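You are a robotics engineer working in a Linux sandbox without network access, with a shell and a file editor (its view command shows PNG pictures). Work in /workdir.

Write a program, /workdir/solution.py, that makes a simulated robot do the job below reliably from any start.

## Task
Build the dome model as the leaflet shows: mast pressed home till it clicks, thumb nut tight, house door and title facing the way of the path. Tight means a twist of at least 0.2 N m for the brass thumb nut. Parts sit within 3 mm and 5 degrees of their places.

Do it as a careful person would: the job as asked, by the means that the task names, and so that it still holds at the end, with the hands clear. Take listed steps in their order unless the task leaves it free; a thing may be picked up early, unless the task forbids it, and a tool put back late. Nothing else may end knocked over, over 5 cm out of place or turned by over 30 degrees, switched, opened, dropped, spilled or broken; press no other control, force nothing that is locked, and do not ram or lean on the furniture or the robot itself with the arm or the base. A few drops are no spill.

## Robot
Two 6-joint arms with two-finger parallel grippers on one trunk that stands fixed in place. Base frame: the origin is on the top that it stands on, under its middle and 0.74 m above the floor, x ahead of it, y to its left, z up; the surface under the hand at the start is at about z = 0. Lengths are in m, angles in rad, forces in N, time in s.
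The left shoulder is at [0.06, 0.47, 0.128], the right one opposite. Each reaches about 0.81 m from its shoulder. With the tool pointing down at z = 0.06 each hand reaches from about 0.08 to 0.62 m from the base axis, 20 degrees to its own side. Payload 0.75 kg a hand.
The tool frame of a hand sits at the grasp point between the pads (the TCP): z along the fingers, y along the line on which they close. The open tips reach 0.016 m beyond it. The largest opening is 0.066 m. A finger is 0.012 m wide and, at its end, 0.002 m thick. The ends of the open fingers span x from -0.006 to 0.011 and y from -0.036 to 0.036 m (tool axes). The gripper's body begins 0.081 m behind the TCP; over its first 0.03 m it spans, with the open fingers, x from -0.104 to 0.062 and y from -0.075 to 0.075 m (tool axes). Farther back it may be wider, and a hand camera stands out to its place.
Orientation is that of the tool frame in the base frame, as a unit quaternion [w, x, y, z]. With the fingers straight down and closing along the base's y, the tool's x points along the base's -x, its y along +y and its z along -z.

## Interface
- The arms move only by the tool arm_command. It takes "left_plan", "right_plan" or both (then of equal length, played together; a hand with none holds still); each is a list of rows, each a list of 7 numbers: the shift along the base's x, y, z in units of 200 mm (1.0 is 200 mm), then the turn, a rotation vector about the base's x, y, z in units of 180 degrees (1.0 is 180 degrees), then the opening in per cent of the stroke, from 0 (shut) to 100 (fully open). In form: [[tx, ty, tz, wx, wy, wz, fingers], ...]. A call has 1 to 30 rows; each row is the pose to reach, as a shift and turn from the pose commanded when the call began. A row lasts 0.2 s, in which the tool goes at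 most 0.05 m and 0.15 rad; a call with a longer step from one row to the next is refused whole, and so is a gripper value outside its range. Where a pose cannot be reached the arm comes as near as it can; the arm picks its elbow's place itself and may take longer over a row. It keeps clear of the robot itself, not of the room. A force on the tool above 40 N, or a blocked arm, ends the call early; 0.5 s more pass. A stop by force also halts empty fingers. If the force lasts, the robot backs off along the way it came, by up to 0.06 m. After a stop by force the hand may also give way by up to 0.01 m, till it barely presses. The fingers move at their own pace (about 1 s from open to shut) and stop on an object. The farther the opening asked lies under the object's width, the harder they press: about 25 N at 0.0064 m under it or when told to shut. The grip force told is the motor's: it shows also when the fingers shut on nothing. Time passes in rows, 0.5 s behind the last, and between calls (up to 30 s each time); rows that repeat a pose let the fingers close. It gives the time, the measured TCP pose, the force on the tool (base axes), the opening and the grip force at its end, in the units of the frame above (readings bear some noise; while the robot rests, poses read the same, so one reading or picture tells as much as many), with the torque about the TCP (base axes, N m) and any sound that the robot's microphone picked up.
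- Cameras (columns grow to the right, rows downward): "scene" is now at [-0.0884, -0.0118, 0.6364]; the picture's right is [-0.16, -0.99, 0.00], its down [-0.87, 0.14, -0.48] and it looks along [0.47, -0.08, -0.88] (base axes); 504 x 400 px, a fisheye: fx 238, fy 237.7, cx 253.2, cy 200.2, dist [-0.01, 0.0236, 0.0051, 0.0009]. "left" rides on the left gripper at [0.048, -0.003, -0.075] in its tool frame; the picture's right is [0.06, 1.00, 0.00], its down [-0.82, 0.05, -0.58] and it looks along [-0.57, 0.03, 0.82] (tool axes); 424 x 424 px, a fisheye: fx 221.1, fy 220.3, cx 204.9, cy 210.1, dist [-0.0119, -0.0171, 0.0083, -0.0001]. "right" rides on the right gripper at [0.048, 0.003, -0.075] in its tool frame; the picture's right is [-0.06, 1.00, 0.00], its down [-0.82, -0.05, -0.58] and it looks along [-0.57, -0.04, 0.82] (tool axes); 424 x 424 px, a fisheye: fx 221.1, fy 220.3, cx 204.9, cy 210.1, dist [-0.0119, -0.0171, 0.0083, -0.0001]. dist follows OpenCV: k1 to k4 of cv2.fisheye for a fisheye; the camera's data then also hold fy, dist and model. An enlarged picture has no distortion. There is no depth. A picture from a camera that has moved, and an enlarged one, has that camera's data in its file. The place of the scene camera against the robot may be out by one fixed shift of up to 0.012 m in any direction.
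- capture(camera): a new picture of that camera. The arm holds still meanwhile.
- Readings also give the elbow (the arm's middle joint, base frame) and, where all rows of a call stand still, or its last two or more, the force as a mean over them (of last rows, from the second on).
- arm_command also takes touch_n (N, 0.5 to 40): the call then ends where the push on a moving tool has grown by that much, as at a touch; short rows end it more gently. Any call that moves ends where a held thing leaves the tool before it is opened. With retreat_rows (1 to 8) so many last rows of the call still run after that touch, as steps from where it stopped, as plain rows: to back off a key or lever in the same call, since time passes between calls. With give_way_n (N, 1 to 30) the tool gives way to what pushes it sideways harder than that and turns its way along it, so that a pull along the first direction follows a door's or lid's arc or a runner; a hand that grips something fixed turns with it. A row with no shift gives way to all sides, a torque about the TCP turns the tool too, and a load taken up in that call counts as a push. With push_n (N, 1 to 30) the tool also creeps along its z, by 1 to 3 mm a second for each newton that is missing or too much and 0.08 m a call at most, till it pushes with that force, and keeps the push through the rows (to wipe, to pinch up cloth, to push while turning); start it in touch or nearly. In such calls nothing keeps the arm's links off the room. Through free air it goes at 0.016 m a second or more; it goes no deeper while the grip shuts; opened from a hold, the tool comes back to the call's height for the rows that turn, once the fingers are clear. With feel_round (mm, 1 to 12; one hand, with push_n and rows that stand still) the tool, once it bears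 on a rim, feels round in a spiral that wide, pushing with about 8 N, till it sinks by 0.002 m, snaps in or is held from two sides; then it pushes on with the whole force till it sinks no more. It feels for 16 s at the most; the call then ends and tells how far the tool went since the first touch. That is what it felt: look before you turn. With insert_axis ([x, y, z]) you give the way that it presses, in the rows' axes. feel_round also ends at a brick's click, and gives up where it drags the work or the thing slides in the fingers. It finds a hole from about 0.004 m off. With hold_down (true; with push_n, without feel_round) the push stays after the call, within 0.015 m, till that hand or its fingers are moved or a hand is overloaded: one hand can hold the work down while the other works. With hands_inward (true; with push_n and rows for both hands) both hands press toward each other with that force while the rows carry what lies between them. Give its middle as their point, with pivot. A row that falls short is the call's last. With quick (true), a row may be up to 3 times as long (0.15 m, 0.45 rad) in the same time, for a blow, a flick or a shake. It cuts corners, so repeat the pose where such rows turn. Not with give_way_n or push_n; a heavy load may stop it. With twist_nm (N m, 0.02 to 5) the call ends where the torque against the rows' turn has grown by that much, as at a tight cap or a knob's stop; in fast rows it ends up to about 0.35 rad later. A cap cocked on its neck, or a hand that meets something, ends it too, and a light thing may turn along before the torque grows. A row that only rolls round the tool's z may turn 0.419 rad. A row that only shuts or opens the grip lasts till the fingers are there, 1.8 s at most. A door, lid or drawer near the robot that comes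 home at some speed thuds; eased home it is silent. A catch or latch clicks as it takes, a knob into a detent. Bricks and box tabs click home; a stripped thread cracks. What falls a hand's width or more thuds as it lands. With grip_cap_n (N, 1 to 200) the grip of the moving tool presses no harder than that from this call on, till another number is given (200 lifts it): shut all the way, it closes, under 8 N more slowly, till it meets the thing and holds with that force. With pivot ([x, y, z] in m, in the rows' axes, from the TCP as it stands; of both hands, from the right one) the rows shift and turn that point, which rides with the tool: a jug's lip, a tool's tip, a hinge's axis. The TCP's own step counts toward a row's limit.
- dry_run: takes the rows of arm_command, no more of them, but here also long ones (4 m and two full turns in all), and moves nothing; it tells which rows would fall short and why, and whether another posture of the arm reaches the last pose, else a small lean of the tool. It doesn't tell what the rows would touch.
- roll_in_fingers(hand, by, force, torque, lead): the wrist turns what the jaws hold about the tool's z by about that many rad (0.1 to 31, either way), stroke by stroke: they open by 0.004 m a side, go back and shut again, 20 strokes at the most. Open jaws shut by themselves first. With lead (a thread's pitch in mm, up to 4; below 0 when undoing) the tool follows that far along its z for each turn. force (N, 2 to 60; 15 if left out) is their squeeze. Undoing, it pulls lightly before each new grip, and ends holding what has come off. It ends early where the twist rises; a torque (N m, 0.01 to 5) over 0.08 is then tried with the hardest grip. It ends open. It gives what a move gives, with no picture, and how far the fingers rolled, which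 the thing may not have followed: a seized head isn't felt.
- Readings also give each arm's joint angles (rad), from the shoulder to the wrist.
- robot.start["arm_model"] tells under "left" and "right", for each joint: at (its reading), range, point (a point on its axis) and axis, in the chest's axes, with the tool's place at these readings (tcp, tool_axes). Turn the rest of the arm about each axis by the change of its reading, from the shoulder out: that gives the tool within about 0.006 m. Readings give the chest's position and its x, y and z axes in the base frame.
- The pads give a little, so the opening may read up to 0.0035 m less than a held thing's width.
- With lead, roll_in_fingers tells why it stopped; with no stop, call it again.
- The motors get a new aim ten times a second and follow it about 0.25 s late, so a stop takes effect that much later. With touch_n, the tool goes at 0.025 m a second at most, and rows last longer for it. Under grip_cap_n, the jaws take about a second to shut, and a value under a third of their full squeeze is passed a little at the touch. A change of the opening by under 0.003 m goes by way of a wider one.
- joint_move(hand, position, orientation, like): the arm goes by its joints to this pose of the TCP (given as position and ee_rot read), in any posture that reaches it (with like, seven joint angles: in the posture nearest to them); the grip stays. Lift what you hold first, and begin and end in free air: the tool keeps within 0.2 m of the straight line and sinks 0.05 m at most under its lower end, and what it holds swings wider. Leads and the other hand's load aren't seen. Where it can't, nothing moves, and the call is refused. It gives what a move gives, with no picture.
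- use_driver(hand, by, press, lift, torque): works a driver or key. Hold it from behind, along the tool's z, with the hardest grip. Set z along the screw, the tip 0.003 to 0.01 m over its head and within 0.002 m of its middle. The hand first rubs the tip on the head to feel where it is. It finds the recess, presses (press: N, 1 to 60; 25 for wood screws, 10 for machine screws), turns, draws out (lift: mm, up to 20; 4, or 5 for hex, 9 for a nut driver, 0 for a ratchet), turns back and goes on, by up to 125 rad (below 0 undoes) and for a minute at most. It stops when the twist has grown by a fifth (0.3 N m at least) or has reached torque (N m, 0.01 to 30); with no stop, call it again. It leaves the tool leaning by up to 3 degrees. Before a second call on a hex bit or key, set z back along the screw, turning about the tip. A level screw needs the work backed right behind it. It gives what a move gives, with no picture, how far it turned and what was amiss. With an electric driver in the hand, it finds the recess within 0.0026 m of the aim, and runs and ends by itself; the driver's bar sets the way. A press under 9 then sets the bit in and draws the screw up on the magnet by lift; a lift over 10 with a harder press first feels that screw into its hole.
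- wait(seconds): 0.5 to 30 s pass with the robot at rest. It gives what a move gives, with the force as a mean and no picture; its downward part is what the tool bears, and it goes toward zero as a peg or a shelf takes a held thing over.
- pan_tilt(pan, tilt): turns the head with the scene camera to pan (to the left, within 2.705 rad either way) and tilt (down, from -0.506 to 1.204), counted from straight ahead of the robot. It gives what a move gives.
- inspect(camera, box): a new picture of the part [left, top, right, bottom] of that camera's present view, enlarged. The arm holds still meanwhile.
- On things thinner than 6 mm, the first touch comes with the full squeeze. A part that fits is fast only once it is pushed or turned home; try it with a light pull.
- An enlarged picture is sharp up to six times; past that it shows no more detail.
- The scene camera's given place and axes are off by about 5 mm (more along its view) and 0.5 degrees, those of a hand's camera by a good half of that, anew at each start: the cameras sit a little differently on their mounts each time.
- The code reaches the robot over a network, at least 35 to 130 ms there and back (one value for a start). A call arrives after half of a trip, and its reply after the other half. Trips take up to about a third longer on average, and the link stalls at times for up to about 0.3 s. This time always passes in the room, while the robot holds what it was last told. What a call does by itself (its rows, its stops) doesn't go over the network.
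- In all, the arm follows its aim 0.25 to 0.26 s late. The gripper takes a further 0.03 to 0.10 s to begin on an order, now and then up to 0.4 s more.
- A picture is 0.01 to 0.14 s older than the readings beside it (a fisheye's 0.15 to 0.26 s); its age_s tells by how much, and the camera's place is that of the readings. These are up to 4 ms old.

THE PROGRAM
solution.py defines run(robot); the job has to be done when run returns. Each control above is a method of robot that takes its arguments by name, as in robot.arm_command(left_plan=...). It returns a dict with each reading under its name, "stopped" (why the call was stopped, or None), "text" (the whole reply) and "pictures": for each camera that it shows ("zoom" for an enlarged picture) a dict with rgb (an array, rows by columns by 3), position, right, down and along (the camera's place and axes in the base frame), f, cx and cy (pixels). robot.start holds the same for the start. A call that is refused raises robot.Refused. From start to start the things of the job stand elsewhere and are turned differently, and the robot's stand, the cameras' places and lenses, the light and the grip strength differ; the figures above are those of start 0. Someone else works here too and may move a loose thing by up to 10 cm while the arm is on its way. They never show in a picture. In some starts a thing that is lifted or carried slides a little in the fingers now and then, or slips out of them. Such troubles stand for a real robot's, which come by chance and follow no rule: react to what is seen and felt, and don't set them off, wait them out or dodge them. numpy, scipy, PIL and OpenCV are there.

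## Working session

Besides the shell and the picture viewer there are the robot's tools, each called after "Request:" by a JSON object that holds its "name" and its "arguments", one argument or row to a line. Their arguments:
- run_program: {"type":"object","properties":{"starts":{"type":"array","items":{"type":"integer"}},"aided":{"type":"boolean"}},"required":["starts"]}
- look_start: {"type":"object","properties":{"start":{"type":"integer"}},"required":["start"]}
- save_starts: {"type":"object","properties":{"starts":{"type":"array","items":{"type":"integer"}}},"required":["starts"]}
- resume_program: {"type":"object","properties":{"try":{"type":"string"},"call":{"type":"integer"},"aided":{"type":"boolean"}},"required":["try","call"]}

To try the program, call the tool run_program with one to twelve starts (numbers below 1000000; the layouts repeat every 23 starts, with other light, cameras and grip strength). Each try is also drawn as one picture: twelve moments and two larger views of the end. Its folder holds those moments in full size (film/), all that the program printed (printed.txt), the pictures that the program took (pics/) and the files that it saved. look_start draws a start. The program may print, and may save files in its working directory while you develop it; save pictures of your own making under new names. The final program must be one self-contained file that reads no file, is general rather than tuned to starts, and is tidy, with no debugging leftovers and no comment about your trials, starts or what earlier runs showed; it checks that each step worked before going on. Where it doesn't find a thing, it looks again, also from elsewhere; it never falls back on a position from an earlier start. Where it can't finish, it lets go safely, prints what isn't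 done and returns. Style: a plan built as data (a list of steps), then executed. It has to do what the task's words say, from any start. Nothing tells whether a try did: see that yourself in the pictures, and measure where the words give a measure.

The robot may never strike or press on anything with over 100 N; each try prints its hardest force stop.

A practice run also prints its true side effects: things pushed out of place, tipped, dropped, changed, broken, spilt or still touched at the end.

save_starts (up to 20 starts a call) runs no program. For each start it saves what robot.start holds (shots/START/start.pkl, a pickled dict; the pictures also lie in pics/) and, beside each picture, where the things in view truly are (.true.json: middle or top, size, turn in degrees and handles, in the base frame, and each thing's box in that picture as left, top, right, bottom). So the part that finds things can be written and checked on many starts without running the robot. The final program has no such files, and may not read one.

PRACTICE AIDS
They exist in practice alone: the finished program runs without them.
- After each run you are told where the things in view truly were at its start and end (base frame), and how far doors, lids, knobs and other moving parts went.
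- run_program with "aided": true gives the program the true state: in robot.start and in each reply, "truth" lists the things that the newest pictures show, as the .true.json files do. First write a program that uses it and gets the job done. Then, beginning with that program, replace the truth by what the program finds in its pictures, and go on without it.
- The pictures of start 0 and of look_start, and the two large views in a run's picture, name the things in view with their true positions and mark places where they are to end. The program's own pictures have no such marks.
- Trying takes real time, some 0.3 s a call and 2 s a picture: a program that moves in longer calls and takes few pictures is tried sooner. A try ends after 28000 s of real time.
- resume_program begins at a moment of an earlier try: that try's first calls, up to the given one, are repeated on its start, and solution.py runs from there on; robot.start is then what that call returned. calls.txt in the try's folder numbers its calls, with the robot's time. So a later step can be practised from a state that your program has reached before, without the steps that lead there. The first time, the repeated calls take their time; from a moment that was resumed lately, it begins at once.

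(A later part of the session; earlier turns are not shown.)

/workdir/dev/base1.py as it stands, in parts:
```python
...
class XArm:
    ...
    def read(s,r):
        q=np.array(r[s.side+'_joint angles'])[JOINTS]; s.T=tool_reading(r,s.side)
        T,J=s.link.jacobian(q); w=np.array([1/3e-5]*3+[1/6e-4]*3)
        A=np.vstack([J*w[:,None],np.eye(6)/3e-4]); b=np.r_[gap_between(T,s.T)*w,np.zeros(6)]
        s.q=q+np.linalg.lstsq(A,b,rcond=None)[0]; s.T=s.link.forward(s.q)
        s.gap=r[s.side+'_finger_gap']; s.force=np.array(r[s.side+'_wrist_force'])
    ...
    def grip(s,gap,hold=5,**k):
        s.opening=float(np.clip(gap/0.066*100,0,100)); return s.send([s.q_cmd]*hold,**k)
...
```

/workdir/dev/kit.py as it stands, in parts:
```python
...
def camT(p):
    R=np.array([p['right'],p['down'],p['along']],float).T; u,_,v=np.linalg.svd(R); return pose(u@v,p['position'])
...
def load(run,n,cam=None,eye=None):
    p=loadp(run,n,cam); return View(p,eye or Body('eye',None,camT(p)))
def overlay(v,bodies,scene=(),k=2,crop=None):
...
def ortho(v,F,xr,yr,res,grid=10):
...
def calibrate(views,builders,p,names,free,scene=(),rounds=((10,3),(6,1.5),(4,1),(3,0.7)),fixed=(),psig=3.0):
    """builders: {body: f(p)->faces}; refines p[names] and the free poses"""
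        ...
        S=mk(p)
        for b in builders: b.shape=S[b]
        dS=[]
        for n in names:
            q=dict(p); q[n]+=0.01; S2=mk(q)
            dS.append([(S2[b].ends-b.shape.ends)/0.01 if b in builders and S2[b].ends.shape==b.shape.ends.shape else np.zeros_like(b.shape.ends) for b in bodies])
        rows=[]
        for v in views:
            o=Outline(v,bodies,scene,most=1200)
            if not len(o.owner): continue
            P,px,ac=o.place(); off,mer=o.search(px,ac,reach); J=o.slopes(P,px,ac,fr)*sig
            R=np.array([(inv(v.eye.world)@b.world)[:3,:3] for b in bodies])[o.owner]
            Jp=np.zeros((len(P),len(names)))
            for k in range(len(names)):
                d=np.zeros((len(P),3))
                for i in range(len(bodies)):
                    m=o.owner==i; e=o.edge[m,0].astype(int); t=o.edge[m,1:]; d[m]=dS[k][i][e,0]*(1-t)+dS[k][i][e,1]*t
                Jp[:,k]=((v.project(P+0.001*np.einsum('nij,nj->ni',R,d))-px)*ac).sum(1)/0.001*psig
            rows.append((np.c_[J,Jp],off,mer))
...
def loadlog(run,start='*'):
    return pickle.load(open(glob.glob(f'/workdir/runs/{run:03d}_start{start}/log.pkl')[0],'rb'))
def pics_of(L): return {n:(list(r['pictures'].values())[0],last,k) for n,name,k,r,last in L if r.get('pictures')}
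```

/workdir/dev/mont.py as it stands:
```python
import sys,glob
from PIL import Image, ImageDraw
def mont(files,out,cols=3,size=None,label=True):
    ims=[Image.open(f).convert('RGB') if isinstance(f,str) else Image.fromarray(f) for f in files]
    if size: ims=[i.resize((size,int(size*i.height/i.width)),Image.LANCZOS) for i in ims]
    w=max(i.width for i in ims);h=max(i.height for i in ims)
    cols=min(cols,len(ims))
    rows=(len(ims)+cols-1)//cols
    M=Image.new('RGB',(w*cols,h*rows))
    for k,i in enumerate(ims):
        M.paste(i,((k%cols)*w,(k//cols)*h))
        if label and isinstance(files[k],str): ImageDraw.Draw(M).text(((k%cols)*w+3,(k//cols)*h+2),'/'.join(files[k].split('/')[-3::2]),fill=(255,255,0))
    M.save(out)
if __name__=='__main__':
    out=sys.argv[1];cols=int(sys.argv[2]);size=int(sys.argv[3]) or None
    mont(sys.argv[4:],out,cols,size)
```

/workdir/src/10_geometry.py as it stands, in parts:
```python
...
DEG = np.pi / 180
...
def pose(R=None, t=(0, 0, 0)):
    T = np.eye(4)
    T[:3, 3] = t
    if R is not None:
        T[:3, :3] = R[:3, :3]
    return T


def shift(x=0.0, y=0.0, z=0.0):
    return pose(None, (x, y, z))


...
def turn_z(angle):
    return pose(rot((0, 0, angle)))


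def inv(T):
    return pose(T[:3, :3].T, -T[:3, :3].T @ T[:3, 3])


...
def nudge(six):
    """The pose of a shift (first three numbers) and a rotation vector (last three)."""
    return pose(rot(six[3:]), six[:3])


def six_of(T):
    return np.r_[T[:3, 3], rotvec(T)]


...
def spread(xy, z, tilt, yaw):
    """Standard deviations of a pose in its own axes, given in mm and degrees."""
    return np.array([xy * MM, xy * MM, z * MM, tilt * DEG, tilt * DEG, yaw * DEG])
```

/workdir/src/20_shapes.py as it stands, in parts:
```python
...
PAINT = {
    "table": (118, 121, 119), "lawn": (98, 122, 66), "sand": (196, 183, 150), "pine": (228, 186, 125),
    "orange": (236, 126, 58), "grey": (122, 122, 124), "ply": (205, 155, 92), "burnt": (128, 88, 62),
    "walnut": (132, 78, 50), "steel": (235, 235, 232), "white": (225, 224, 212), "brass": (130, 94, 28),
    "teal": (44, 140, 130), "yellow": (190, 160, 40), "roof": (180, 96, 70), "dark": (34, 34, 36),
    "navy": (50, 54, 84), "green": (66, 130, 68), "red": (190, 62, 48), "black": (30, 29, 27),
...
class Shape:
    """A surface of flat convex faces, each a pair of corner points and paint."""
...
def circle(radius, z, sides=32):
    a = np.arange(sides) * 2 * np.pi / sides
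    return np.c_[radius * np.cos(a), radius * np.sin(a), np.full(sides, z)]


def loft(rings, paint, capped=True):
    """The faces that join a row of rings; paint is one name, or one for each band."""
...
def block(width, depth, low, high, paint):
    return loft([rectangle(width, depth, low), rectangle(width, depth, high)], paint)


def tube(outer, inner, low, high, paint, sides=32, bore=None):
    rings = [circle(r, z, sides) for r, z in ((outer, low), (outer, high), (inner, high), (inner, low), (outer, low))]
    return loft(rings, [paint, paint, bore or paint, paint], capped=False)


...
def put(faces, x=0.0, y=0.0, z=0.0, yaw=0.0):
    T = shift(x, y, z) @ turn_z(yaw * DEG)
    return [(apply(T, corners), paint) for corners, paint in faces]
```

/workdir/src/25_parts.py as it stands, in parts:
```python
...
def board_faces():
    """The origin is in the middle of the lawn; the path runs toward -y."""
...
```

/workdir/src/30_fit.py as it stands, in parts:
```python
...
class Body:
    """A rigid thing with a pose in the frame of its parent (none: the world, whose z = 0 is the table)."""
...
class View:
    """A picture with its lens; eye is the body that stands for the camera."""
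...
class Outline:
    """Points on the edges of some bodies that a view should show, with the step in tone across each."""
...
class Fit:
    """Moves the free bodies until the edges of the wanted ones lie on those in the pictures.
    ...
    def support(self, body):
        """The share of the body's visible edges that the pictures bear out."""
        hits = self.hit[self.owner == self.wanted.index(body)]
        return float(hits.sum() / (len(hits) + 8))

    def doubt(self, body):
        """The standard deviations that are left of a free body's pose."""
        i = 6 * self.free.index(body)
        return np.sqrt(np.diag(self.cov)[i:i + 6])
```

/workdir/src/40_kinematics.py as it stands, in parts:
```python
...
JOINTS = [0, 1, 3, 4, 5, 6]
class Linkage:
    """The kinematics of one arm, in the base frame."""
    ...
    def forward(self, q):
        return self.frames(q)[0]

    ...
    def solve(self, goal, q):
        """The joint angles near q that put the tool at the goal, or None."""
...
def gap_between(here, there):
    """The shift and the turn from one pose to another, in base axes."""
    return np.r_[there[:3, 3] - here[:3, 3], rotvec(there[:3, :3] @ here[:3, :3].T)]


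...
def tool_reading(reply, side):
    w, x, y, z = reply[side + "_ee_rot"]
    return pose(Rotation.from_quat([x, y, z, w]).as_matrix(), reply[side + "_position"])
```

```bash
cd /workdir/dev && cat > an6.py <<'E'
from kit import *
L=loadlog(int(sys.argv[1]),sys.argv[2]); st=pickle.load(open(glob.glob(f'/workdir/runs/{int(sys.argv[1]):03d}_start{sys.argv[2]}/start.pkl')[0],'rb'))
t=0
for n,name,k,r,last in L:
    if name!='arm_command' or n>112: continue
    h='left' if 'left_plan' in k else 'right'; lk=Linkage(st['arm_model'][h],np.array(st['chest position']))
    extra=[l for l in r['text'].split('\n') if not l.startswith(('time','left_','right_','chest','head pan'))]
    print(n,h[0],len(k[h+'_plan']),f"{r['time']-t:.1f}",np.round(gap_between(lk.forward(k['q']),lk.forward(k['q_cmd']))/spread(1,1,1,1),1),extra); t=r['time']
E
python an6.py 11 0 | cut -c1-330 | sed -n '1,8p;18,48p'
```

```text
1 l 10 2.6 [-1.7  2.1 -3.3  0.5  0.1  0.1] ["left joints allow a turn about the tool's z of: [3.142, -2.967]"]
2 r 14 3.4 [-1.7  3.6 -4.3 -0.4 -1.5  0.7] ["right joints allow a turn about the tool's z of: [2.967, -2.967]"]
4 r 8 2.3 [ 1.2  2.5  3.4  0.9 -2.2  0. ] ["right joints allow a turn about the tool's z of: [3.316, -2.618]"]
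6 r 11 2.9 [-0.2  4.5  7.3  1.  -0.8 -0.1] ["right joints allow a turn about the tool's z of: [2.094, -3.84]"]
8 r 13 3.2 [ 5.   3.7 -0.5  0.5 -2.2 -0.2] ["right joints allow a turn about the tool's z of: [3.491, -2.443]"]
10 r 7 2.1 [ 0.2  4.2  4.3  1.4 -2.6  0.3] ["right joints allow a turn about the tool's z of: [3.665, -2.443]"]
12 r 8 2.3 [ 3.9  3.6 -1.9  1.4 -2.  -0.2] ["right joints allow a turn about the tool's z of: [4.014, -1.92]"]
14 r 11 2.8 [ 3.9  1.9  3.6  0.4 -2.1 -0.8] ["right joints allow a turn about the tool's z of: [3.316, -2.618]"]
34 r 10 2.6 [ 3.   1.2 -7.5 -0.8  0.6 -0.8] ["right joints allow a turn about the tool's z of: [1.745, -4.189]"]
36 r 14 3.5 [ 4.3  2.1 -0.8  1.7  1.  -0.7] ["right joints allow a turn about the tool's z of: [0.698, -5.411]"]
38 r 5 1.7 [3.  1.7 8.2 1.9 0.3 0.1] ["right joints allow a turn about the tool's z of: [0.873, -5.061]"]
40 r 10 2.7 [ 4.3  0.9  9.7  1.2 -0.3  0. ] ["right joints allow a turn about the tool's z of: [1.571, -4.363]"]
42 r 12 3.0 [-0.5  3.8  0.6  2.   0.5  0. ] ["right joints allow a turn about the tool's z of: [0.524, -5.411]"]
44 r 30 6.7 [ 6.2  3.1 -2.4  1.3 -2.2  0.1] ["right joints allow a turn about the tool's z of: [4.189, -1.745]"]
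45 r 15 3.6 [ 6.   3.1 -2.3  2.7 -1.  -0. ] ["right joints allow a turn about the tool's z of: [5.585, -0.524]"]
47 r 7 2.0 [ 1.8  3.8  0.8  2.6 -1.   0.1] ["right joints allow a turn about the tool's z of: [5.236, -0.698]"]
49 r 7 2.1 [ 4.5  1.2 -0.2  2.8 -0.7  0. ] ["right joints allow a turn about the tool's z of: [5.76, -0.175]"]
51 r 13 3.3 [-2.   2.7 -0.2  2.5 -1.8  0.2] ["right joints allow a turn about the tool's z of: [4.538, -1.396]"]
53 r 9 2.5 [ 3.3  2.3 -7.4  2.  -0.7  0.1] ["right joints allow a turn about the tool's z of: [5.411, -0.524]"]
55 r 3 1.3 [ 4.8  4.   6.3  3.6 -1.9 -0.5] ["right joints allow a turn about the tool's z of: [5.411, -0.524]"]
56 r 30 6.6 [-0.9  0.3 -7.2 -1.3 -0.2 -0.9] ["right joints allow a turn about the tool's z of: [2.967, -2.967]"]
57 r 2 0.9 [-0.4  0.4 -7.  -1.3 -0.2 -0.8] ["right joints allow a turn about the tool's z of: [2.967, -2.967]"]
58 l 24 5.5 [ 2.8 -3.2  4.1 -0.2 -0.8  0. ] ["left joints allow a turn about the tool's z of: [2.967, -2.967]"]
60 l 5 1.7 [ 0.9  1.2 15.  -1.1 -1.3 -0.2] ["left joints allow a turn about the tool's z of: [2.967, -2.967]"]
62 l 9 2.5 [ 0.9  0.4 11.8 -1.2 -2.3  0. ] ["left joints allow a turn about the tool's z of: [2.269, -3.84]"]
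64 l 8 2.3 [-2.2 -0.9  2.6 -1.  -1.7 -0.6] ["left joints allow a turn about the tool's z of: [1.745, -4.189]"]
66 l 5 1.7 [ 0.3  0.  12.7 -1.9 -2.2 -0.2] ["left joints allow a turn about the tool's z of: [1.745, -4.189]"]
68 l 8 2.2 [ 0.8  2.5  8.7 -0.9 -1.8  0.5] ["left joints allow a turn about the tool's z of: [2.269, -3.665]"]
70 l 11 3.0 [-1.6 -2.4  3.  -0.1 -0.6  0.2] ["left joints allow a turn about the tool's z of: [3.142, -2.793]"]
72 l 14 3.5 [ 1.   0.5 10.  -1.6 -1.9 -0.2] ["left joints allow a turn about the tool's z of: [2.094, -4.014]"]
74 l 9 2.4 [-2.2  1.9  7.6 -1.  -1.2  0.3] ["left joints allow a turn about the tool's z of: [2.793, -3.316]"]
76 l 7 2.1 [-1.1 -1.4  2.3 -0.2 -1.1 -0.5] ["left joints allow a turn about the tool's z of: [2.618, 0.0]"]
78 l 9 2.6 [ 1.1  1.   9.5 -1.6 -1.7 -0.2] ["left joints allow a turn about the tool's z of: [1.92, -4.014]"]
80 l 10 2.6 [-0.1  1.6  6.9 -0.6 -1.4  0.2] ["left joints allow a turn about the tool's z of: [2.618, -3.316]"]
82 l 10 2.7 [ 1.6 -1.   2.6  0.  -0.7  0.5] ["left joints allow a turn about the tool's z of: [3.142, -2.793]"]
84 l 14 3.5 [-2.4  1.7  7.5 -1.4 -1.7 -0.7] ["left joints allow a turn about the tool's z of: [2.269, -3.84]"]
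86 l 12 2.6 [16.3 -2.9 -7.4 -1.6 -1.8 -6.5] ['left hand out of reach, approached as far as the arm can: row 9 (row 9: the arm is stretched; short by 0.019 m and 0.105 rad)', "left joints allow a turn about the tool's z of: [1.222, -4.712]"]
88 l 7 2.0 [14.2 -1.3  0.6 -0.7 -1.5 -5.9] ["left joints allow a turn about the tool's z of: [1.571, -4.363]"]
90 l 13 3.3 [15.2  0.3  0.4 -2.6 -1.7 -6.3] ["left joints allow a turn about the tool's z of: [0.349, -5.585]"]
```

```bash
cd /workdir/dev && cat > an7.py <<'E'
from kit import *
st=pickle.load(open(glob.glob('/workdir/runs/011_start0/start.pkl')[0],'rb')); L=loadlog(11,0); U=spread(1,1,1,1)
cal={'right':([-1.29,-0.63,0.79,3.68,-0.24,-2.8],[-1.65,-1.68,-1.1,-0.41,0.89,-1.05]),'left':([-0.06,-0.58,0.14,1.,-0.27,-2.33],[2.97,-1.67,-3.35,-0.22,-0.01,-0.22])}
lk={h:Linkage(st['arm_model'][h],np.array(st['chest position'])) for h in cal}; M={h:inv(tool_reading(st,h))@camT(st['pictures'][h]) for h in cal}
qs={};V={}
for n,name,k,r,last in L:
    if name=='arm_command': qs['left' if 'left_plan' in k else 'right']=k['q']
    if name=='inspect' and k['camera']=='left':
        T={h:lk[h].forward(qs[h]+np.array(cal[h][0])*DEG) for h in cal}
        C=T['left']@M['left']@nudge(np.array(cal['left'][1])*U)
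        V[n]=(r['pictures']['zoom'],inv(T['right'])@C,last['right_finger_gap'])
pickle.dump(V,open('/workdir/v/grip.pkl','wb'))
XZ=pose(np.array([[1,0,0],[0,0,-1],[0,1,0.]])); YZ=pose(np.array([[0,0,1],[1,0,0],[0,1,0.]]))
def o(n,F,xr):
    p,T,g=V[n]; p=dict(p); p['rgb']=(255*(p['rgb']/255.)**0.6).astype(np.uint8); print(n,g,T[:3,3]); return ortho(View(p,Body('e',None,T)),F,xr,(-150,30),0.25)
mont([o(128,shift(0,0.01,0)@XZ,(-120,80)),o(136,YZ,(-100,100))],'/workdir/v/a.png',2)
E
python an7.py
```

```text
128 0.0055 [-0.01  0.32  0.01]
136 0.0055 [0.31 0.03 0.01]
```

View /workdir/v/a.png

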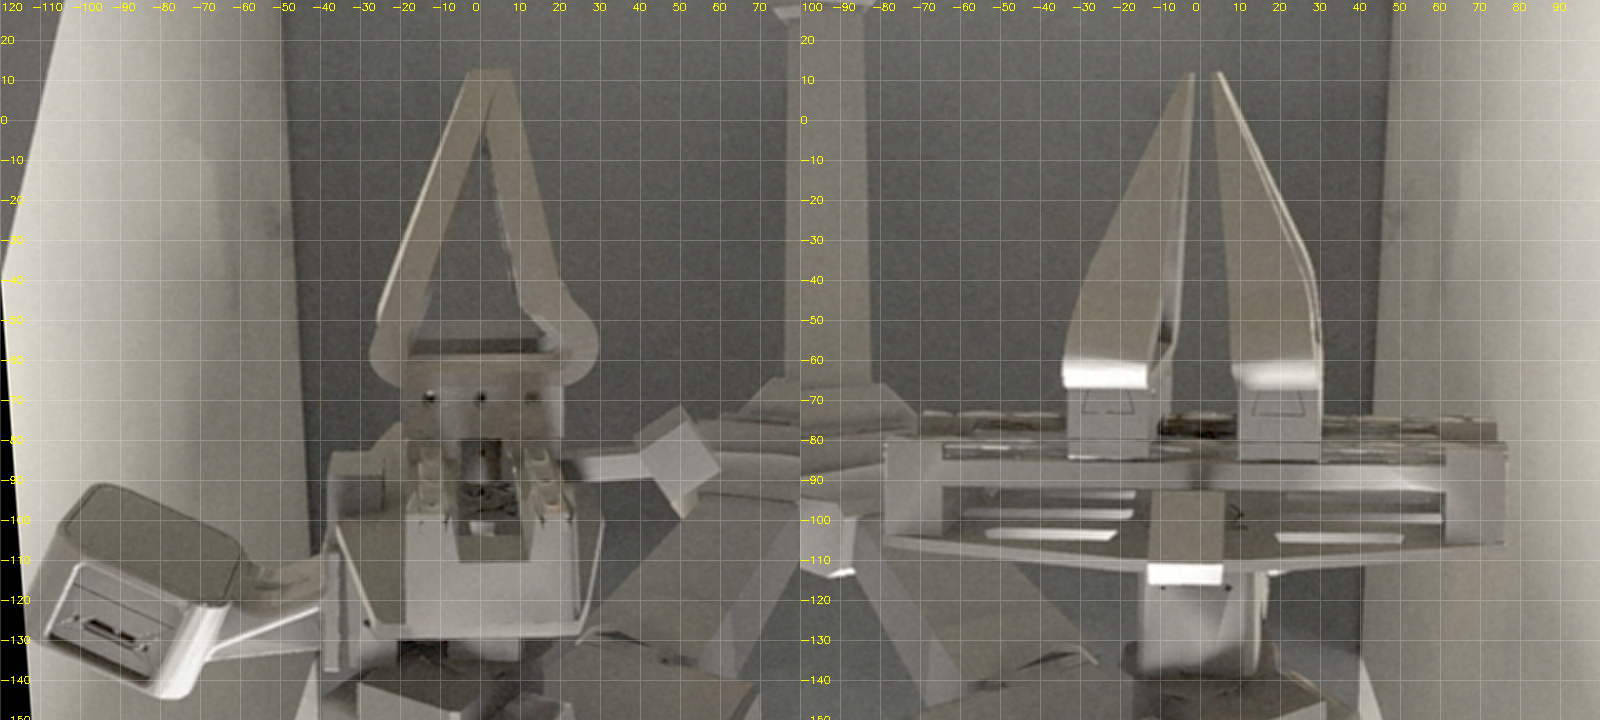

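```bash
cd /workdir/dev && cat > c_finger.py <<'E'
from kit import *
def finger(p,s):
    rows=[(16,p['w0'],p['i0'],p['o0'],p['c0']),(-33,p['w1'],p['i1'],p['o1'],p['c1']),(-43,p['w2'],p['i2'],p['o2'],p['c1']),(-48,p['w3'],p['i2']+.5,p['o3'],p['c1']),(-54,p['w4'],p['i2']+1,p['o3']+.5,p['c1']),(-62,p['w4']-2,7,p['o3']+1,p['c1']),(-80,22,7,p['o3']+1,p['c1'])]
    rings=[np.array([(c-w,s*i,z),(c+w,s*i,z),(c+w,s*o,z),(c-w,s*o,z)]) for z,w,i,o,c in rows]
    return loft(rings,'black')
fa=lambda p:finger(p,1); fb=lambda p:finger(p,-1)
p=dict(w0=5.2,i0=0,o0=1.5,c0=2.5,c1=2.5,w1=18.5,i1=3.2,o1=22,w2=21.5,i2=4,o2=24.5,w3=26,o3=25,w4=28.5)
if __name__=='__main__':
    L=loadlog(10); P=pics_of(L); st=pickle.load(open(glob.glob('/workdir/runs/011_start0/start.pkl')[0],'rb'))
    M=inv(tool_reading(st,'right'))@camT(st['pictures']['right']); print(six_of(M)/spread(1,1,1,1))
    # each picture gets its own shift of the camera by half the gap, one view for each finger
    A=Body('a',Shape(fa(p))); Bf=Body('b',Shape(fb(p)))
    for n in (6,7,10,11,14,15,18,19): print(n,P[n][1]['right_finger_gap'])
    cam=Body('cam',None,M@nudge(np.array([-1.65,-1.68,-1.1,0,0,0])*spread(1,1,1,1)))
    ims=[]
    for n in (7,11,19,6,10,18):
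        g=P[n][1]['right_finger_gap']; A.T=shift(0,g/2); Bf.T=shift(0,-g/2); v=View(P[n][0],cam)
        c=Body('c',None,cam.T.copy()); v.eye=c
        f=Fit([v],[A,Bf],{c:spread(3,3,0.4,0.4)},reaches=(16,8,4)); print(n,f.support(A),f.support(Bf),six_of(c.T@inv(M))[3:]/DEG,c.T[:3,3]*1e3,f.doubt(c)/spread(1,1,1,1))
        v.rgb=(255*(v.rgb/255.)**0.6).astype(np.uint8); ims.append(overlay(v,[A,Bf],k=2))
    mont(ims,'/workdir/v/a.png',3,600)
E
python c_finger.py
```

```text
[ 48.22   4.07 -75.21 -26.82 -28.59  90.22]
6 0.066
7 0.066
10 0.033
11 0.033
14 0.0
15 0.0
18 0.006
19 0.006
7 0.8445945945945946 0.7975460122699386 [-0.18 -0.64  0.04] [ 49.81   3.11 -74.2 ] [0.4  0.43 0.26 0.24 0.22 0.13]
11 0.6774193548387096 0.5852534562211982 [-0.75 -0.47  0.07] [ 49.38   2.19 -73.88] [0.39 0.18 0.26 0.15 0.23 0.16]
19 0.5857988165680473 0.39143730886850153 [-1.11 -0.32  0.94] [ 48.64   2.25 -73.4 ] [0.07 0.07 0.14 0.1  0.07 0.1 ]
6 0.5804878048780487 0.5882352941176471 [-0.08 -0.33  0.03] [ 49.43   3.35 -74.05] [0.53 0.19 0.32 0.2  0.3  0.14]
10 0.5867158671586716 0.49034749034749037 [-0.13 -0.58  0.04] [ 50.68   3.18 -76.5 ] [0.35 0.13 0.32 0.18 0.23 0.12]
18 0.5775577557755776 0.36423841059602646 [-0.69 -0.21  0.6 ] [ 49.06   2.45 -74.61] [0.14 0.12 0.21 0.17 0.14 0.14]
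```

View /workdir/v/a.png

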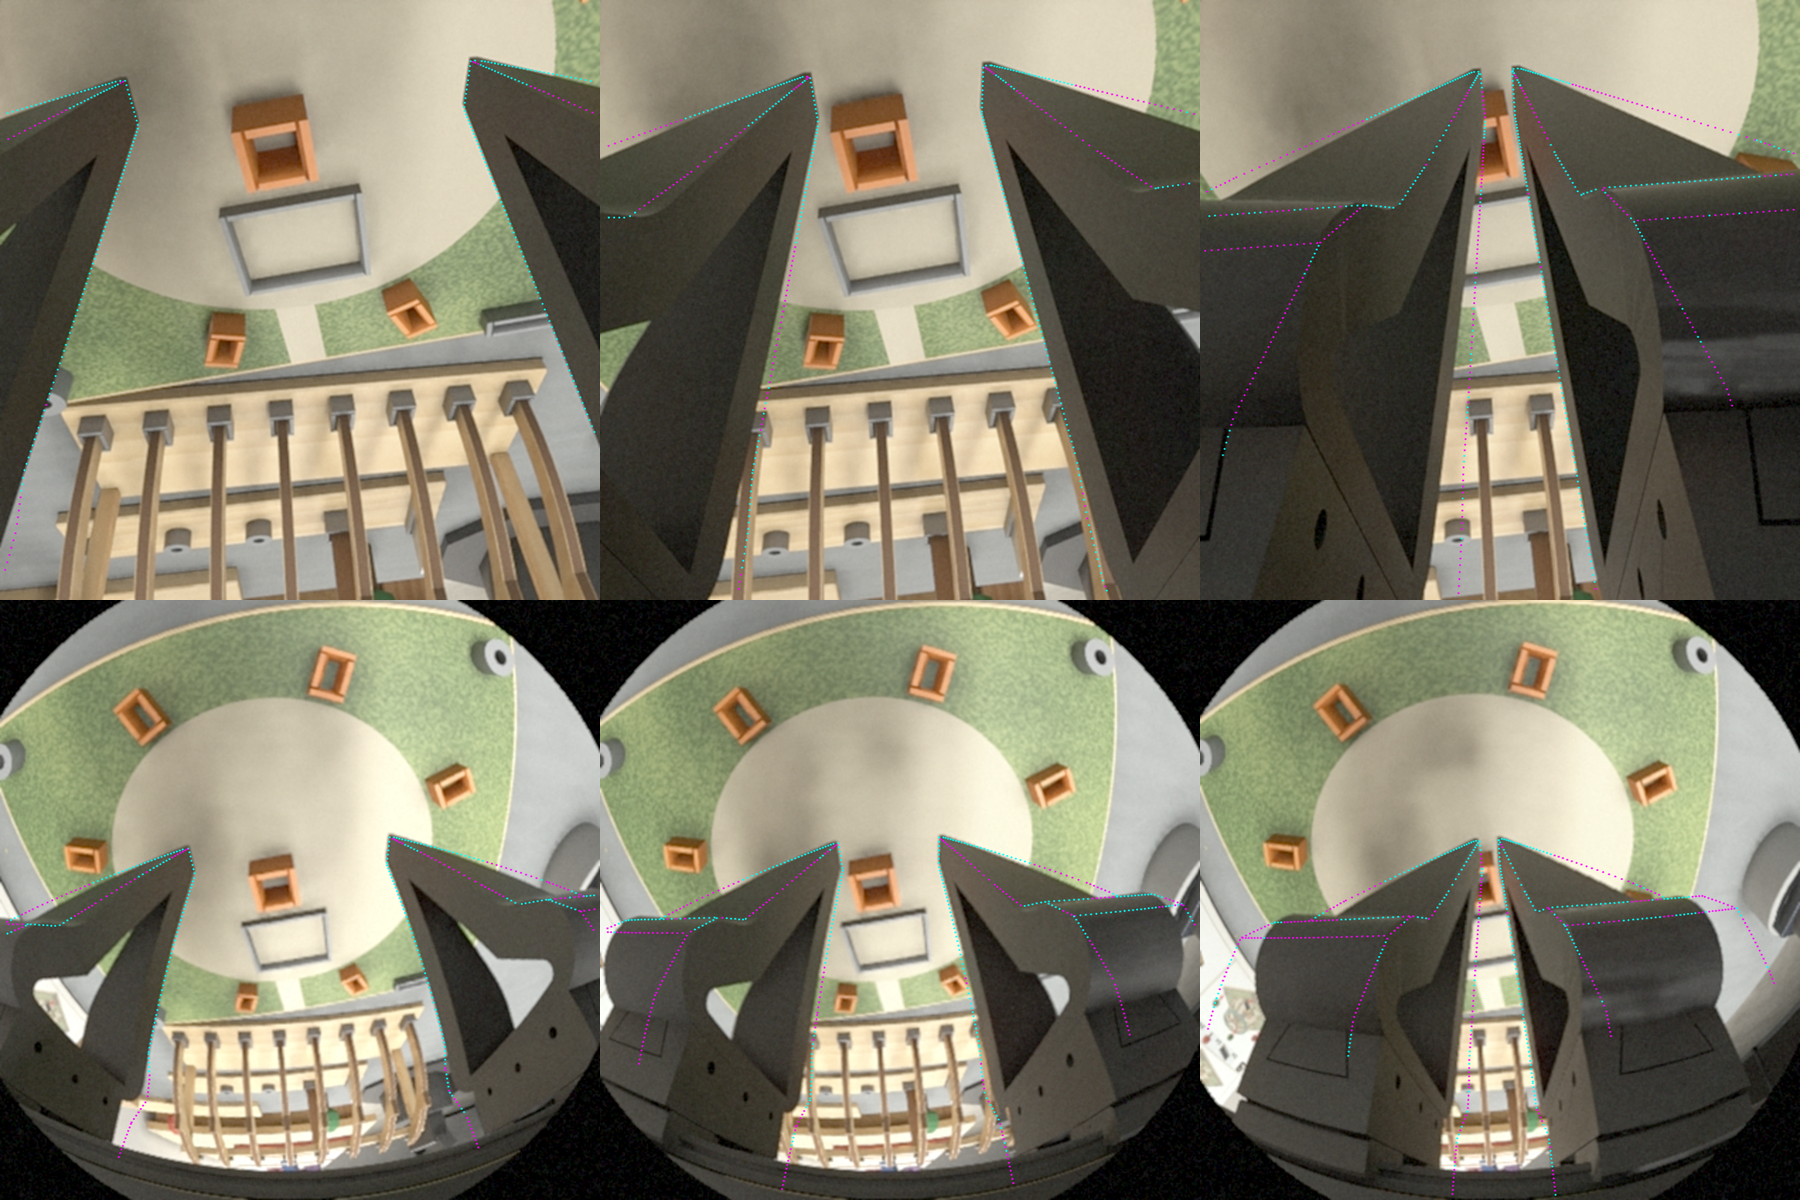

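```bash
cd /workdir/dev && python - <<'E'
s=open('kit.py').read()
s=s.replace("            o=Outline(v,bodies,scene,most=1200)\n            if not len(o.owner): continue\n","            sub=getattr(v,'only',bodies); o=Outline(v,sub,scene,most=1200)\n            if not len(o.owner): continue\n            o.owner=np.array([bodies.index(b) for b in sub])[o.owner]; o.bodies=bodies\n")
open('kit.py','w').write(s)
E
cat > c_finger2.py <<'E'
from kit import *
def finger(p,s):
    def ring(z,lo,hi,i,ii,o): return np.array([(lo,s*ii,z),(hi,s*i,z),(hi,s*o,z),(lo,s*o,z)])
    c=2.5
    R=[ring(16,c-p['w0'],c+p['w0'],p['i0'],p['i0'],p['o0']),ring(-33,c-p['v1'],c+p['w1'],p['i1'],p['j1'],p['o1']),ring(-43,c-p['v1']-(p['v1']-p['w0'])/4.9,c+p['w2'],p['i2'],p['j1']*59/49,p['o2']),
       ring(-47,c-p['v1']-(p['v1']-p['w0'])/3.5,c+p['w3'],p['i2']+.4,p['j1']*63/49,p['o3']),ring(-54,c-28,c+p['w4'],p['i2']+1,p['j1']*70/49,p['o3']+.5),ring(-62,c-26,c+p['w4']-2,7,7,p['o3']+1),ring(-80,c-22,c+22,7,7,p['o3']+1)]
    return loft(R,'black')
fa=lambda p:finger(p,1); fb=lambda p:finger(p,-1)
p=dict(w0=5.2,i0=0,o0=1.5,v1=18.5,w1=18.5,i1=3.6,j1=3.6,o1=20,w2=21.5,i2=4.4,o2=23,w3=26,o3=24,w4=28.5)
L=loadlog(10); P=pics_of(L); st=pickle.load(open(glob.glob('/workdir/runs/011_start0/start.pkl')[0],'rb'))
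M=inv(tool_reading(st,'right'))@camT(st['pictures']['right'])
cam=Body('cam',None,shift(0.0012,-0.001,0.001)@M); views=[]; bl={}; free={cam:spread(3,3,0.4,0.4)}
def add(pic,eye,g):
    v=View(pic,eye); A=Body('a',Shape(fa(p)),shift(0,g/2)); B=Body('b',Shape(fb(p)),shift(0,-g/2)); v.only=[A,B]; bl[A]=fa; bl[B]=fb; views.append(v)
    free[A]=free[B]=np.array([.001,.1,.001,.001,.001,.001])*spread(1,1,1,1); return v
for n in (7,11,19,6,10,18): add(P[n][0],cam,P[n][1]['right_finger_gap'])
V=pickle.load(open('/workdir/v/grip.pkl','rb'))
for n in (116,128,136):
    pic,T,g=V[n]; e=Body('e',None,shift(0,0,0.003)@T); v=add(pic,e,g); free[e]=spread(4,4,1,1)
    PAINT['table']=(70,70,70)
calibrate(views[:6],{b:f for b,f in bl.items() if any(b in v.only for v in views[:6])},p,[k for k in p],{b:s for b,s in free.items() if b.name=='cam' or any(b in v.only for v in views[:6])},rounds=((20,8),(14,5),(10,3),(6,1.5),(4,1),(3,0.7)),psig=1.5)
print(six_of(cam.T@inv(M))[3:]/DEG,cam.T[:3,3]*1e3,[round(b.T[1,3]*1e3,2) for b in bl])
ims=[]
for v in views[:6]: v.rgb=(255*(v.rgb/255.)**0.6).astype(np.uint8); ims.append(overlay(v,v.only,k=2))
mont(ims,'/workdir/v/a.png',3,520)
E
python c_finger2.py
```

```text
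rms 0.41 inl 0.64 w0=4.96(0.08) i0=0.30(0.05) o0=1.70(0.21) v1=21.27(0.13) w1=15.63(0.17) i1=4.56(0.16) j1=4.94(0.04) o1=23.04(0.30) w2=19.41(0.18) i2=5.28(0.08) o2=23.08(0.42) w3=23.51(0.20) o3=20.00(0.13) w4=29.63(0.21)
[-0.15 -0.93 -0.03] [ 50.55   3.23 -76.95] [np.float64(33.19), np.float64(-33.02), np.float64(16.49), np.float64(-16.36), np.float64(2.89), np.float64(-2.76), np.float64(33.06), np.float64(-33.18), np.float64(16.43), np.float64(-16.59), np.float64(2.86), np.float64(-3.0), np.float64(33.0), np.float64(-33.0), np.float64(2.75), np.float64(-2.75), np.float64(2.75), np.float64(-2.75)]
```

View /workdir/v/a.png

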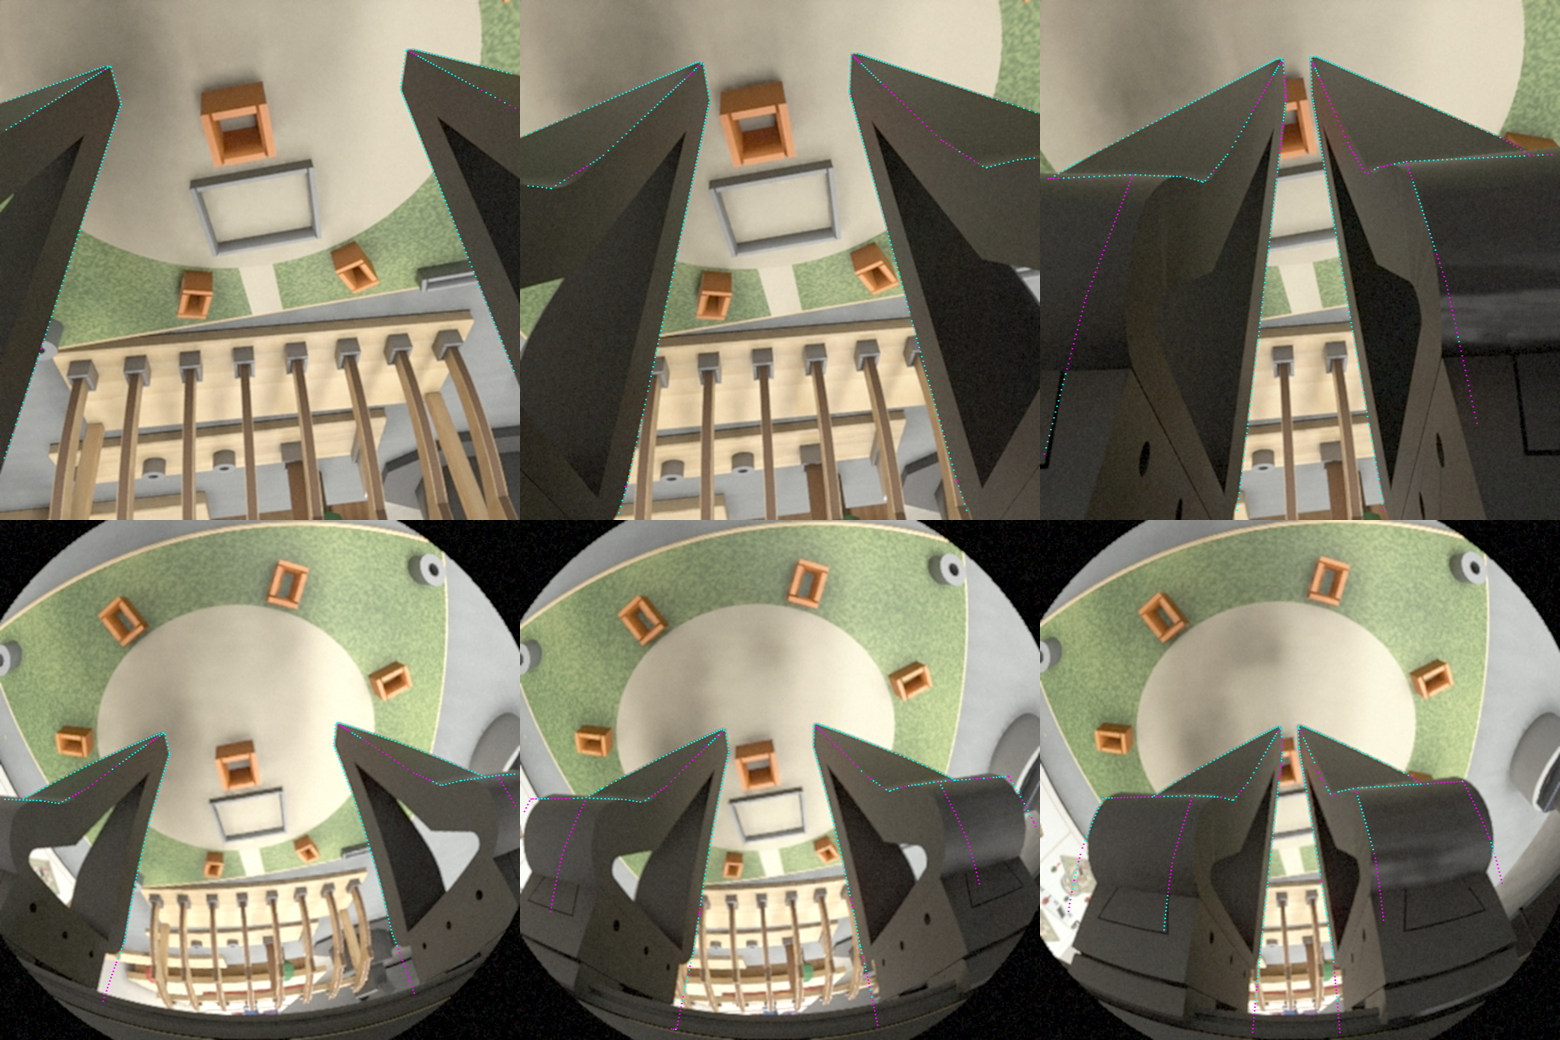

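```bash
cd /workdir/dev && cat > c_finger3.py <<'E'
from kit import *
def finger(s):
    rows=[(16,-2.5,7.5,0.3,1.7),(-33,-18.8,18.1,4.8,23.0),(-43,-22.1,21.9,5.5,23.1),(-47,-23.4,26,5.9,22),(-54,-25.5,32.1,6.6,21.5),(-62,-23.5,30,7,22),(-80,-20,24,7,24)]
    return loft([np.array([(lo,s*i,z),(hi,s*i,z),(hi,s*o,z),(lo,s*o,z)]) for z,lo,hi,i,o in rows],'black')
A=Body('a',Shape(finger(1)),shift(0,0.033)); B=Body('b',Shape(finger(-1)),shift(0,-0.033)); E=[]
for i in range(23):
    st=pickle.load(open(f'/workdir/shots/{i}/start.pkl','rb'))
    for h in ('left','right'):
        M=inv(tool_reading(st,h))@camT(st['pictures'][h]); tip=Body('tip',None,shift(0,0,0.016)); c=Body('c',None,inv(tip.T)@M,tip); v=View(st['pictures'][h],c)
        f=Fit([v],[A,B],{tip:spread(3,3,0.8,0.8)},reaches=(20,10,5,3),tries=12)
        e=six_of(shift(0,0,-0.016)@tip.T)/spread(1,1,1,1)
        if min(f.support(A),f.support(B))>0.5: E.append(e)
        if i<4: print(i,h,round(f.support(A),2),round(f.support(B),2),M[:3,3]*1e3,e,f.doubt(tip)/spread(1,1,1,1))
E=np.array(E); print(len(E),E.mean(0),np.median(E,0),E.std(0))
E
python c_finger3.py
cat > c_parts2.py <<'E'
from kit import *
from c_parts import job
def nut(p): return tube(p['R'],p['r'],0,p['H'],'brass',24,'dark')
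def ring(p): return tube(p['R'],p['r'],0,p['H'],'teal',64)
def tree(p,paint='red'):
    return loft([circle(p['t'],0,16),circle(p['t'],p['z0'],16)],'burnt')+loft([circle(p[f'r{i}'],p[f'z{i}'],10) for i in range(5)]+[circle(p['r5'],76,10)],paint)
def house(p):
    f=block(44,36,0,32,'yellow')+loft([np.array([(x,-18,32),(x,18,32),(x,0,46)]) for x in (-22,22)],'roof')
    for k in 'ab': f+=put(block(p[k+'w'],1,p[k+'0'],p[k+'1'],'dark'),p[k+'x'],-18)
    return f
P=pics_of(loadlog(10)); st=pickle.load(open(glob.glob('/workdir/runs/011_start0/start.pkl')[0],'rb')); U=spread(1,1,1,1)
cal={'right':([-1.29,-0.63,0.79,3.68,-0.24,-2.8],[-1.65,-1.68,-1.1,-0.41,0.89,-1.05]),'left':([-0.06,-0.58,0.14,1.,-0.27,-2.33],[2.97,-1.67,-3.35,-0.22,-0.01,-0.22])}
def view(n):
    p,last,k=P[n]; h=k['camera']
    if h=='scene': return View(p,scene)
    lk=Linkage(st['arm_model'][h],np.array(st['chest position'])); M=inv(tool_reading(st,h))@camT(st['pictures'][h])
    q=lk.solve(tool_reading(last,h),np.array(last[h+'_joint angles'])[JOINTS])
    return View(p,Body('e',None,lk.forward(q+np.array(cal[h][0])*DEG)@M@nudge(np.array(cal[h][1])*U)))
scene=Body('s',None,camT(P[23][0])); Bd=Body('board',Shape(board_faces()),shift(0.285,-0.021,0.020)@turn_z(-173*DEG))
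f=Fit([view(23)],[Bd],{scene:spread(10,15,1,1)},reaches=(30,14,6,3),tries=20); print(f.support(Bd),six_of(inv(camT(P[23][0]))@scene.T)/U)
def go(fn,p,T,ns,names,yaw=20):
    B=Body('b',Shape(fn(p)),T); vs=[view(n) for n in ns]
    f=Fit(vs[:1],[B],{B:spread(15,0.01,0.01,yaw)},reaches=(60,30,10),tries=60); print(B.at,f.support(B))
    free={B:spread(3,0.01,0.01,yaw)}
    for v in vs[1:]: f=Fit([v],[B],{v.eye:spread(3,3,0.3,0.3)},reaches=(40,20,10),tries=40); free[v.eye]=spread(2,2,0.3,0.3); print(f.support(B))
    calibrate(vs,{B:fn},p,names,free,rounds=((20,8),(14,5),(10,3),(6,1.5),(4,1),(3,0.7)),psig=2); print(B.at*1e3)
    return [overlay(v,[B],k=2) for v in vs]
o=go(nut,dict(R=15,r=3,H=12),shift(0.24,-0.535),[25,32,36],['R','r','H'],0.1)
o+=go(ring,dict(R=90,r=80,H=10),shift(0.40,-0.27),[24,40,44],['r'],0.1)
pt=dict(t=3.6,z0=27,r0=6,z1=35,r1=14.5,z2=47,r2=17.5,z3=59,r3=16,z4=70,r4=10,r5=4)
o+=go(tree,pt,shift(0.486,0.427)@turn_z(133*DEG),[28,56,61],list(pt),10)
ph=dict(aw=10,a0=4,a1=20,ax=-10,bw=12,b0=14,b1=24,bx=9)
o+=go(house,ph,shift(0.263,-0.48)@turn_z(-171*DEG),[25,48,52],list(ph),3)
mont(o,'/workdir/v/a.png',4,420)
E
python c_parts2.py
```

```text
0 left 0.63 0.74 [ 47.56  -3.47 -75.9 ] [ 2.81  2.68 -4.99 -0.03 -0.46 -0.46] [0.18 0.15 0.29 0.28 0.21 0.23]
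0 right 0.79 0.73 [ 48.22   4.07 -75.21] [ 0.66 -0.5  -1.71 -0.07 -0.34  0.03] [0.16 0.15 0.34 0.3  0.22 0.25]
1 left 0.74 0.85 [ 48.1   -3.02 -75.79] [-0.57  2.33 -1.55  0.01 -0.54 -0.3 ] [0.16 0.15 0.31 0.28 0.21 0.22]
1 right 0.79 0.67 [ 46.82   3.61 -75.23] [ 1.6   0.02 -3.53  0.2  -0.62  0.09] [0.17 0.15 0.34 0.28 0.22 0.23]
2 left 0.67 0.85 [ 48.01  -2.42 -76.18] [-1.11  4.37 -1.21 -0.13 -0.59 -0.22] [0.16 0.15 0.31 0.27 0.21 0.22]
2 right 0.8 0.69 [ 46.23   1.75 -75.01] [ 3.48  3.43 -0.68  0.07 -0.26 -0.12] [0.18 0.16 0.32 0.26 0.23 0.24]
3 left 0.76 0.84 [ 47.32  -2.38 -76.09] [-0.91  1.38  2.38 -0.22 -0.36  0.05] [0.17 0.15 0.31 0.28 0.22 0.23]
3 right 0.82 0.76 [ 47.73   1.62 -74.87] [ 1.18  0.44 -0.2  -0.17 -0.5   0.26] [0.17 0.15 0.31 0.28 0.22 0.25]
46 [-1.    0.45 -0.9  -0.04 -0.57 -0.  ] [-0.76  0.39 -1.15 -0.06 -0.55  0.  ] [2.82 1.99 2.99 0.2  0.22 0.19]
0.8706739526411658 [ 1.76  5.84 23.58  0.39 -0.13 -0.26]
[ 0.25 -0.56  0.  ] 0.3305785123966942
0.6303317535545023
0.5636363636363636
rms 0.66 inl 0.58 R=14.82(0.07) r=3.52(0.04) H=10.49(0.08)
[ 247.72 -564.08    0.  ]
[ 0.37 -0.3  -0.  ] 0.9456264775413712
0.8005865102639296
0.8091397849462365
rms 0.29 inl 0.8 r=80.01(0.03)
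[ 371.06 -296.72   -0.  ]
[0.49 0.43 0.  ] 0.37130801687763715
0.375
0.3857758620689655
rms 0.53 inl 0.56 t=3.78(0.04) z0=32.06(0.32) r0=3.86(0.81) z1=37.00(0.17) r1=15.59(0.15) z2=44.10(0.47) r2=17.97(0.10) z3=56.98(0.35) r3=17.85(0.10) z4=67.26(0.14) r4=13.66(0.07) r5=2.36(0.21)
[487.1  427.95  -0.  ]
[ 0.26 -0.48 -0.  ] 0.8757396449704142
0.868421052631579
0.6791808873720137
rms 0.32 inl 0.8 aw=8.96(0.08) a0=7.17(0.10) a1=24.30(0.19) ax=-8.95(0.05) bw=10.96(0.10) b0=15.17(0.08) b1=24.38(0.18) bx=8.99(0.06)
[ 262.93 -478.47   -0.  ]
```

View /workdir/v/a.png

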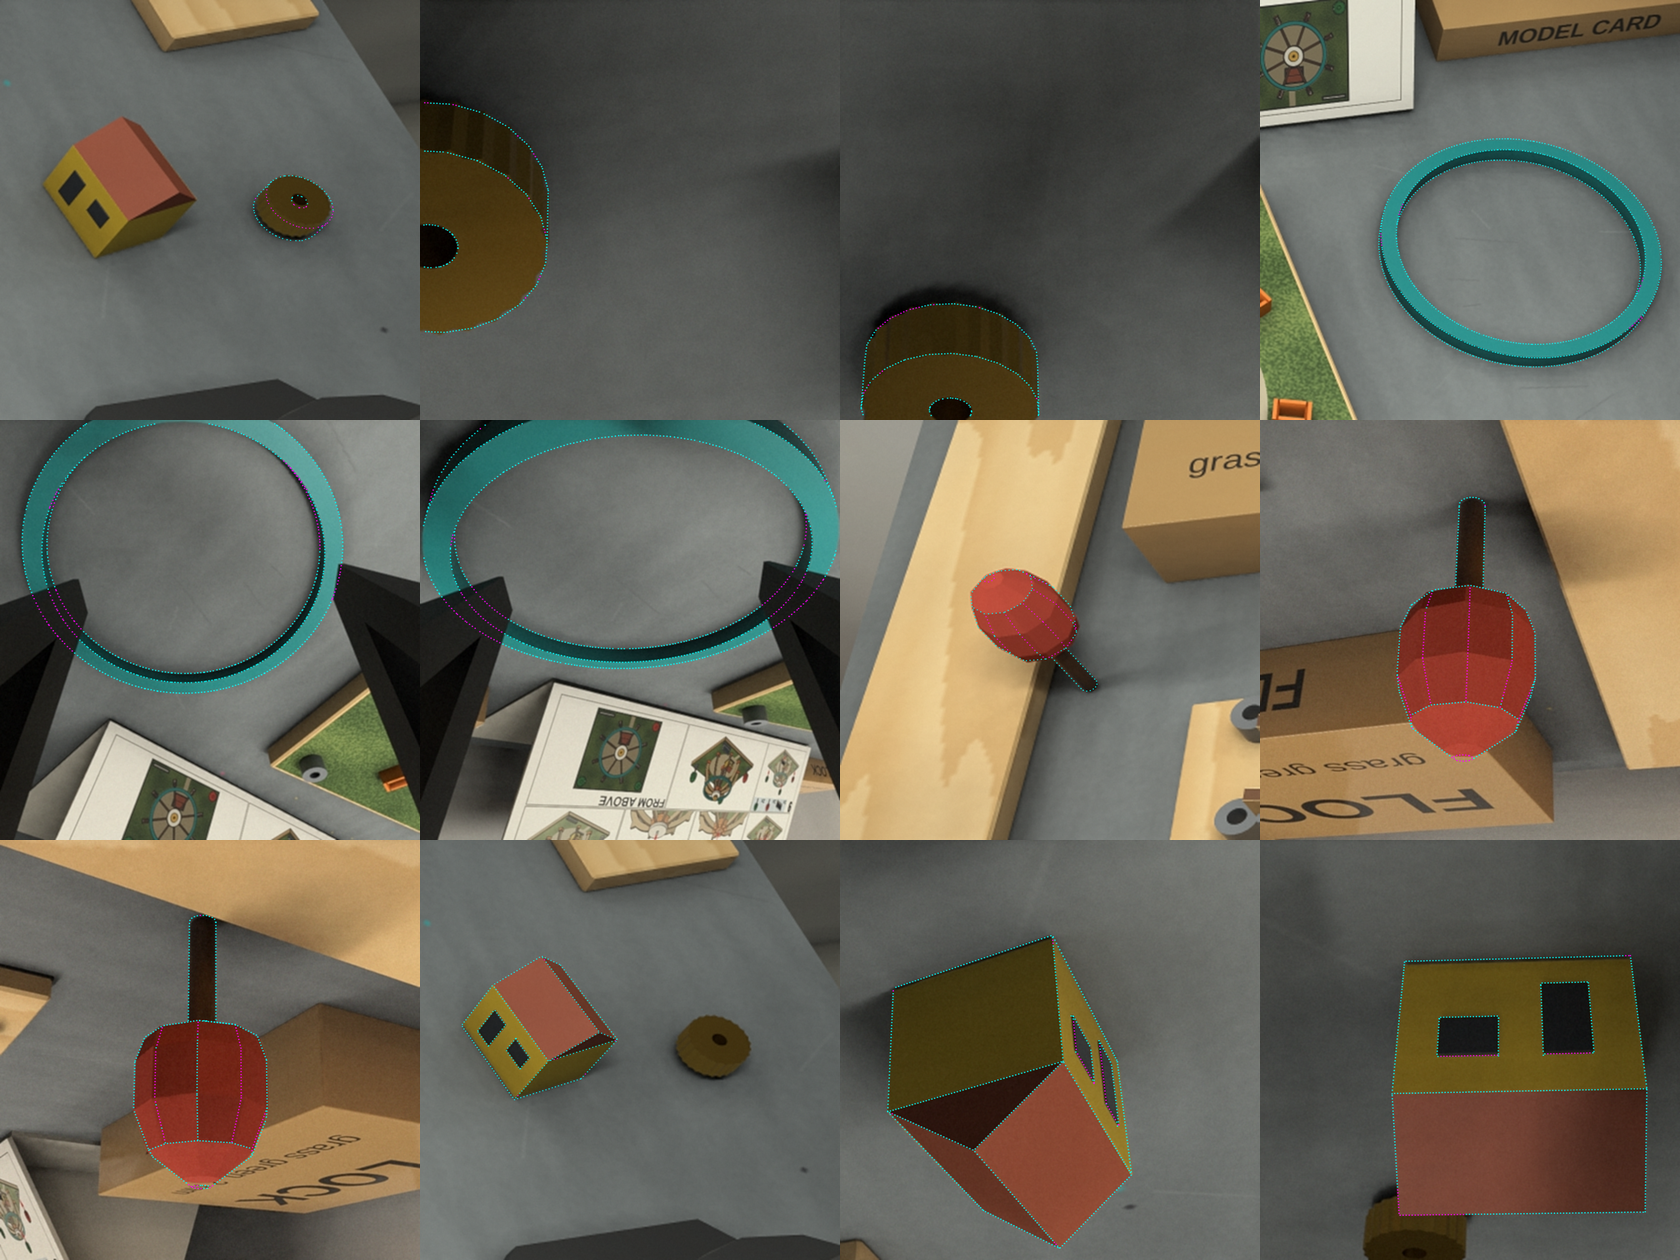

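```bash
cd /workdir/dev && python - <<'E'
from kit import *
P=pics_of(loadlog(10)); o=[]
for n,b in ((56,(120,150,300,350)),(61,(110,165,290,365)),(26,(110,140,330,310)),(28,(130,160,330,340))):
    im=P[n][0]['rgb'][b[1]:b[3],b[0]:b[2]].astype(np.float32); im=cv2.resize(im,None,fx=2.5,fy=2.5,interpolation=cv2.INTER_CUBIC); im=cv2.GaussianBlur(im,(0,0),2)
    im=np.clip(im+3*(im-cv2.GaussianBlur(im,(0,0),8)),0,255).astype(np.uint8); o.append(im)
mont(o,'/workdir/v/a.png',4,400)
E
```

```text
(no output)
```

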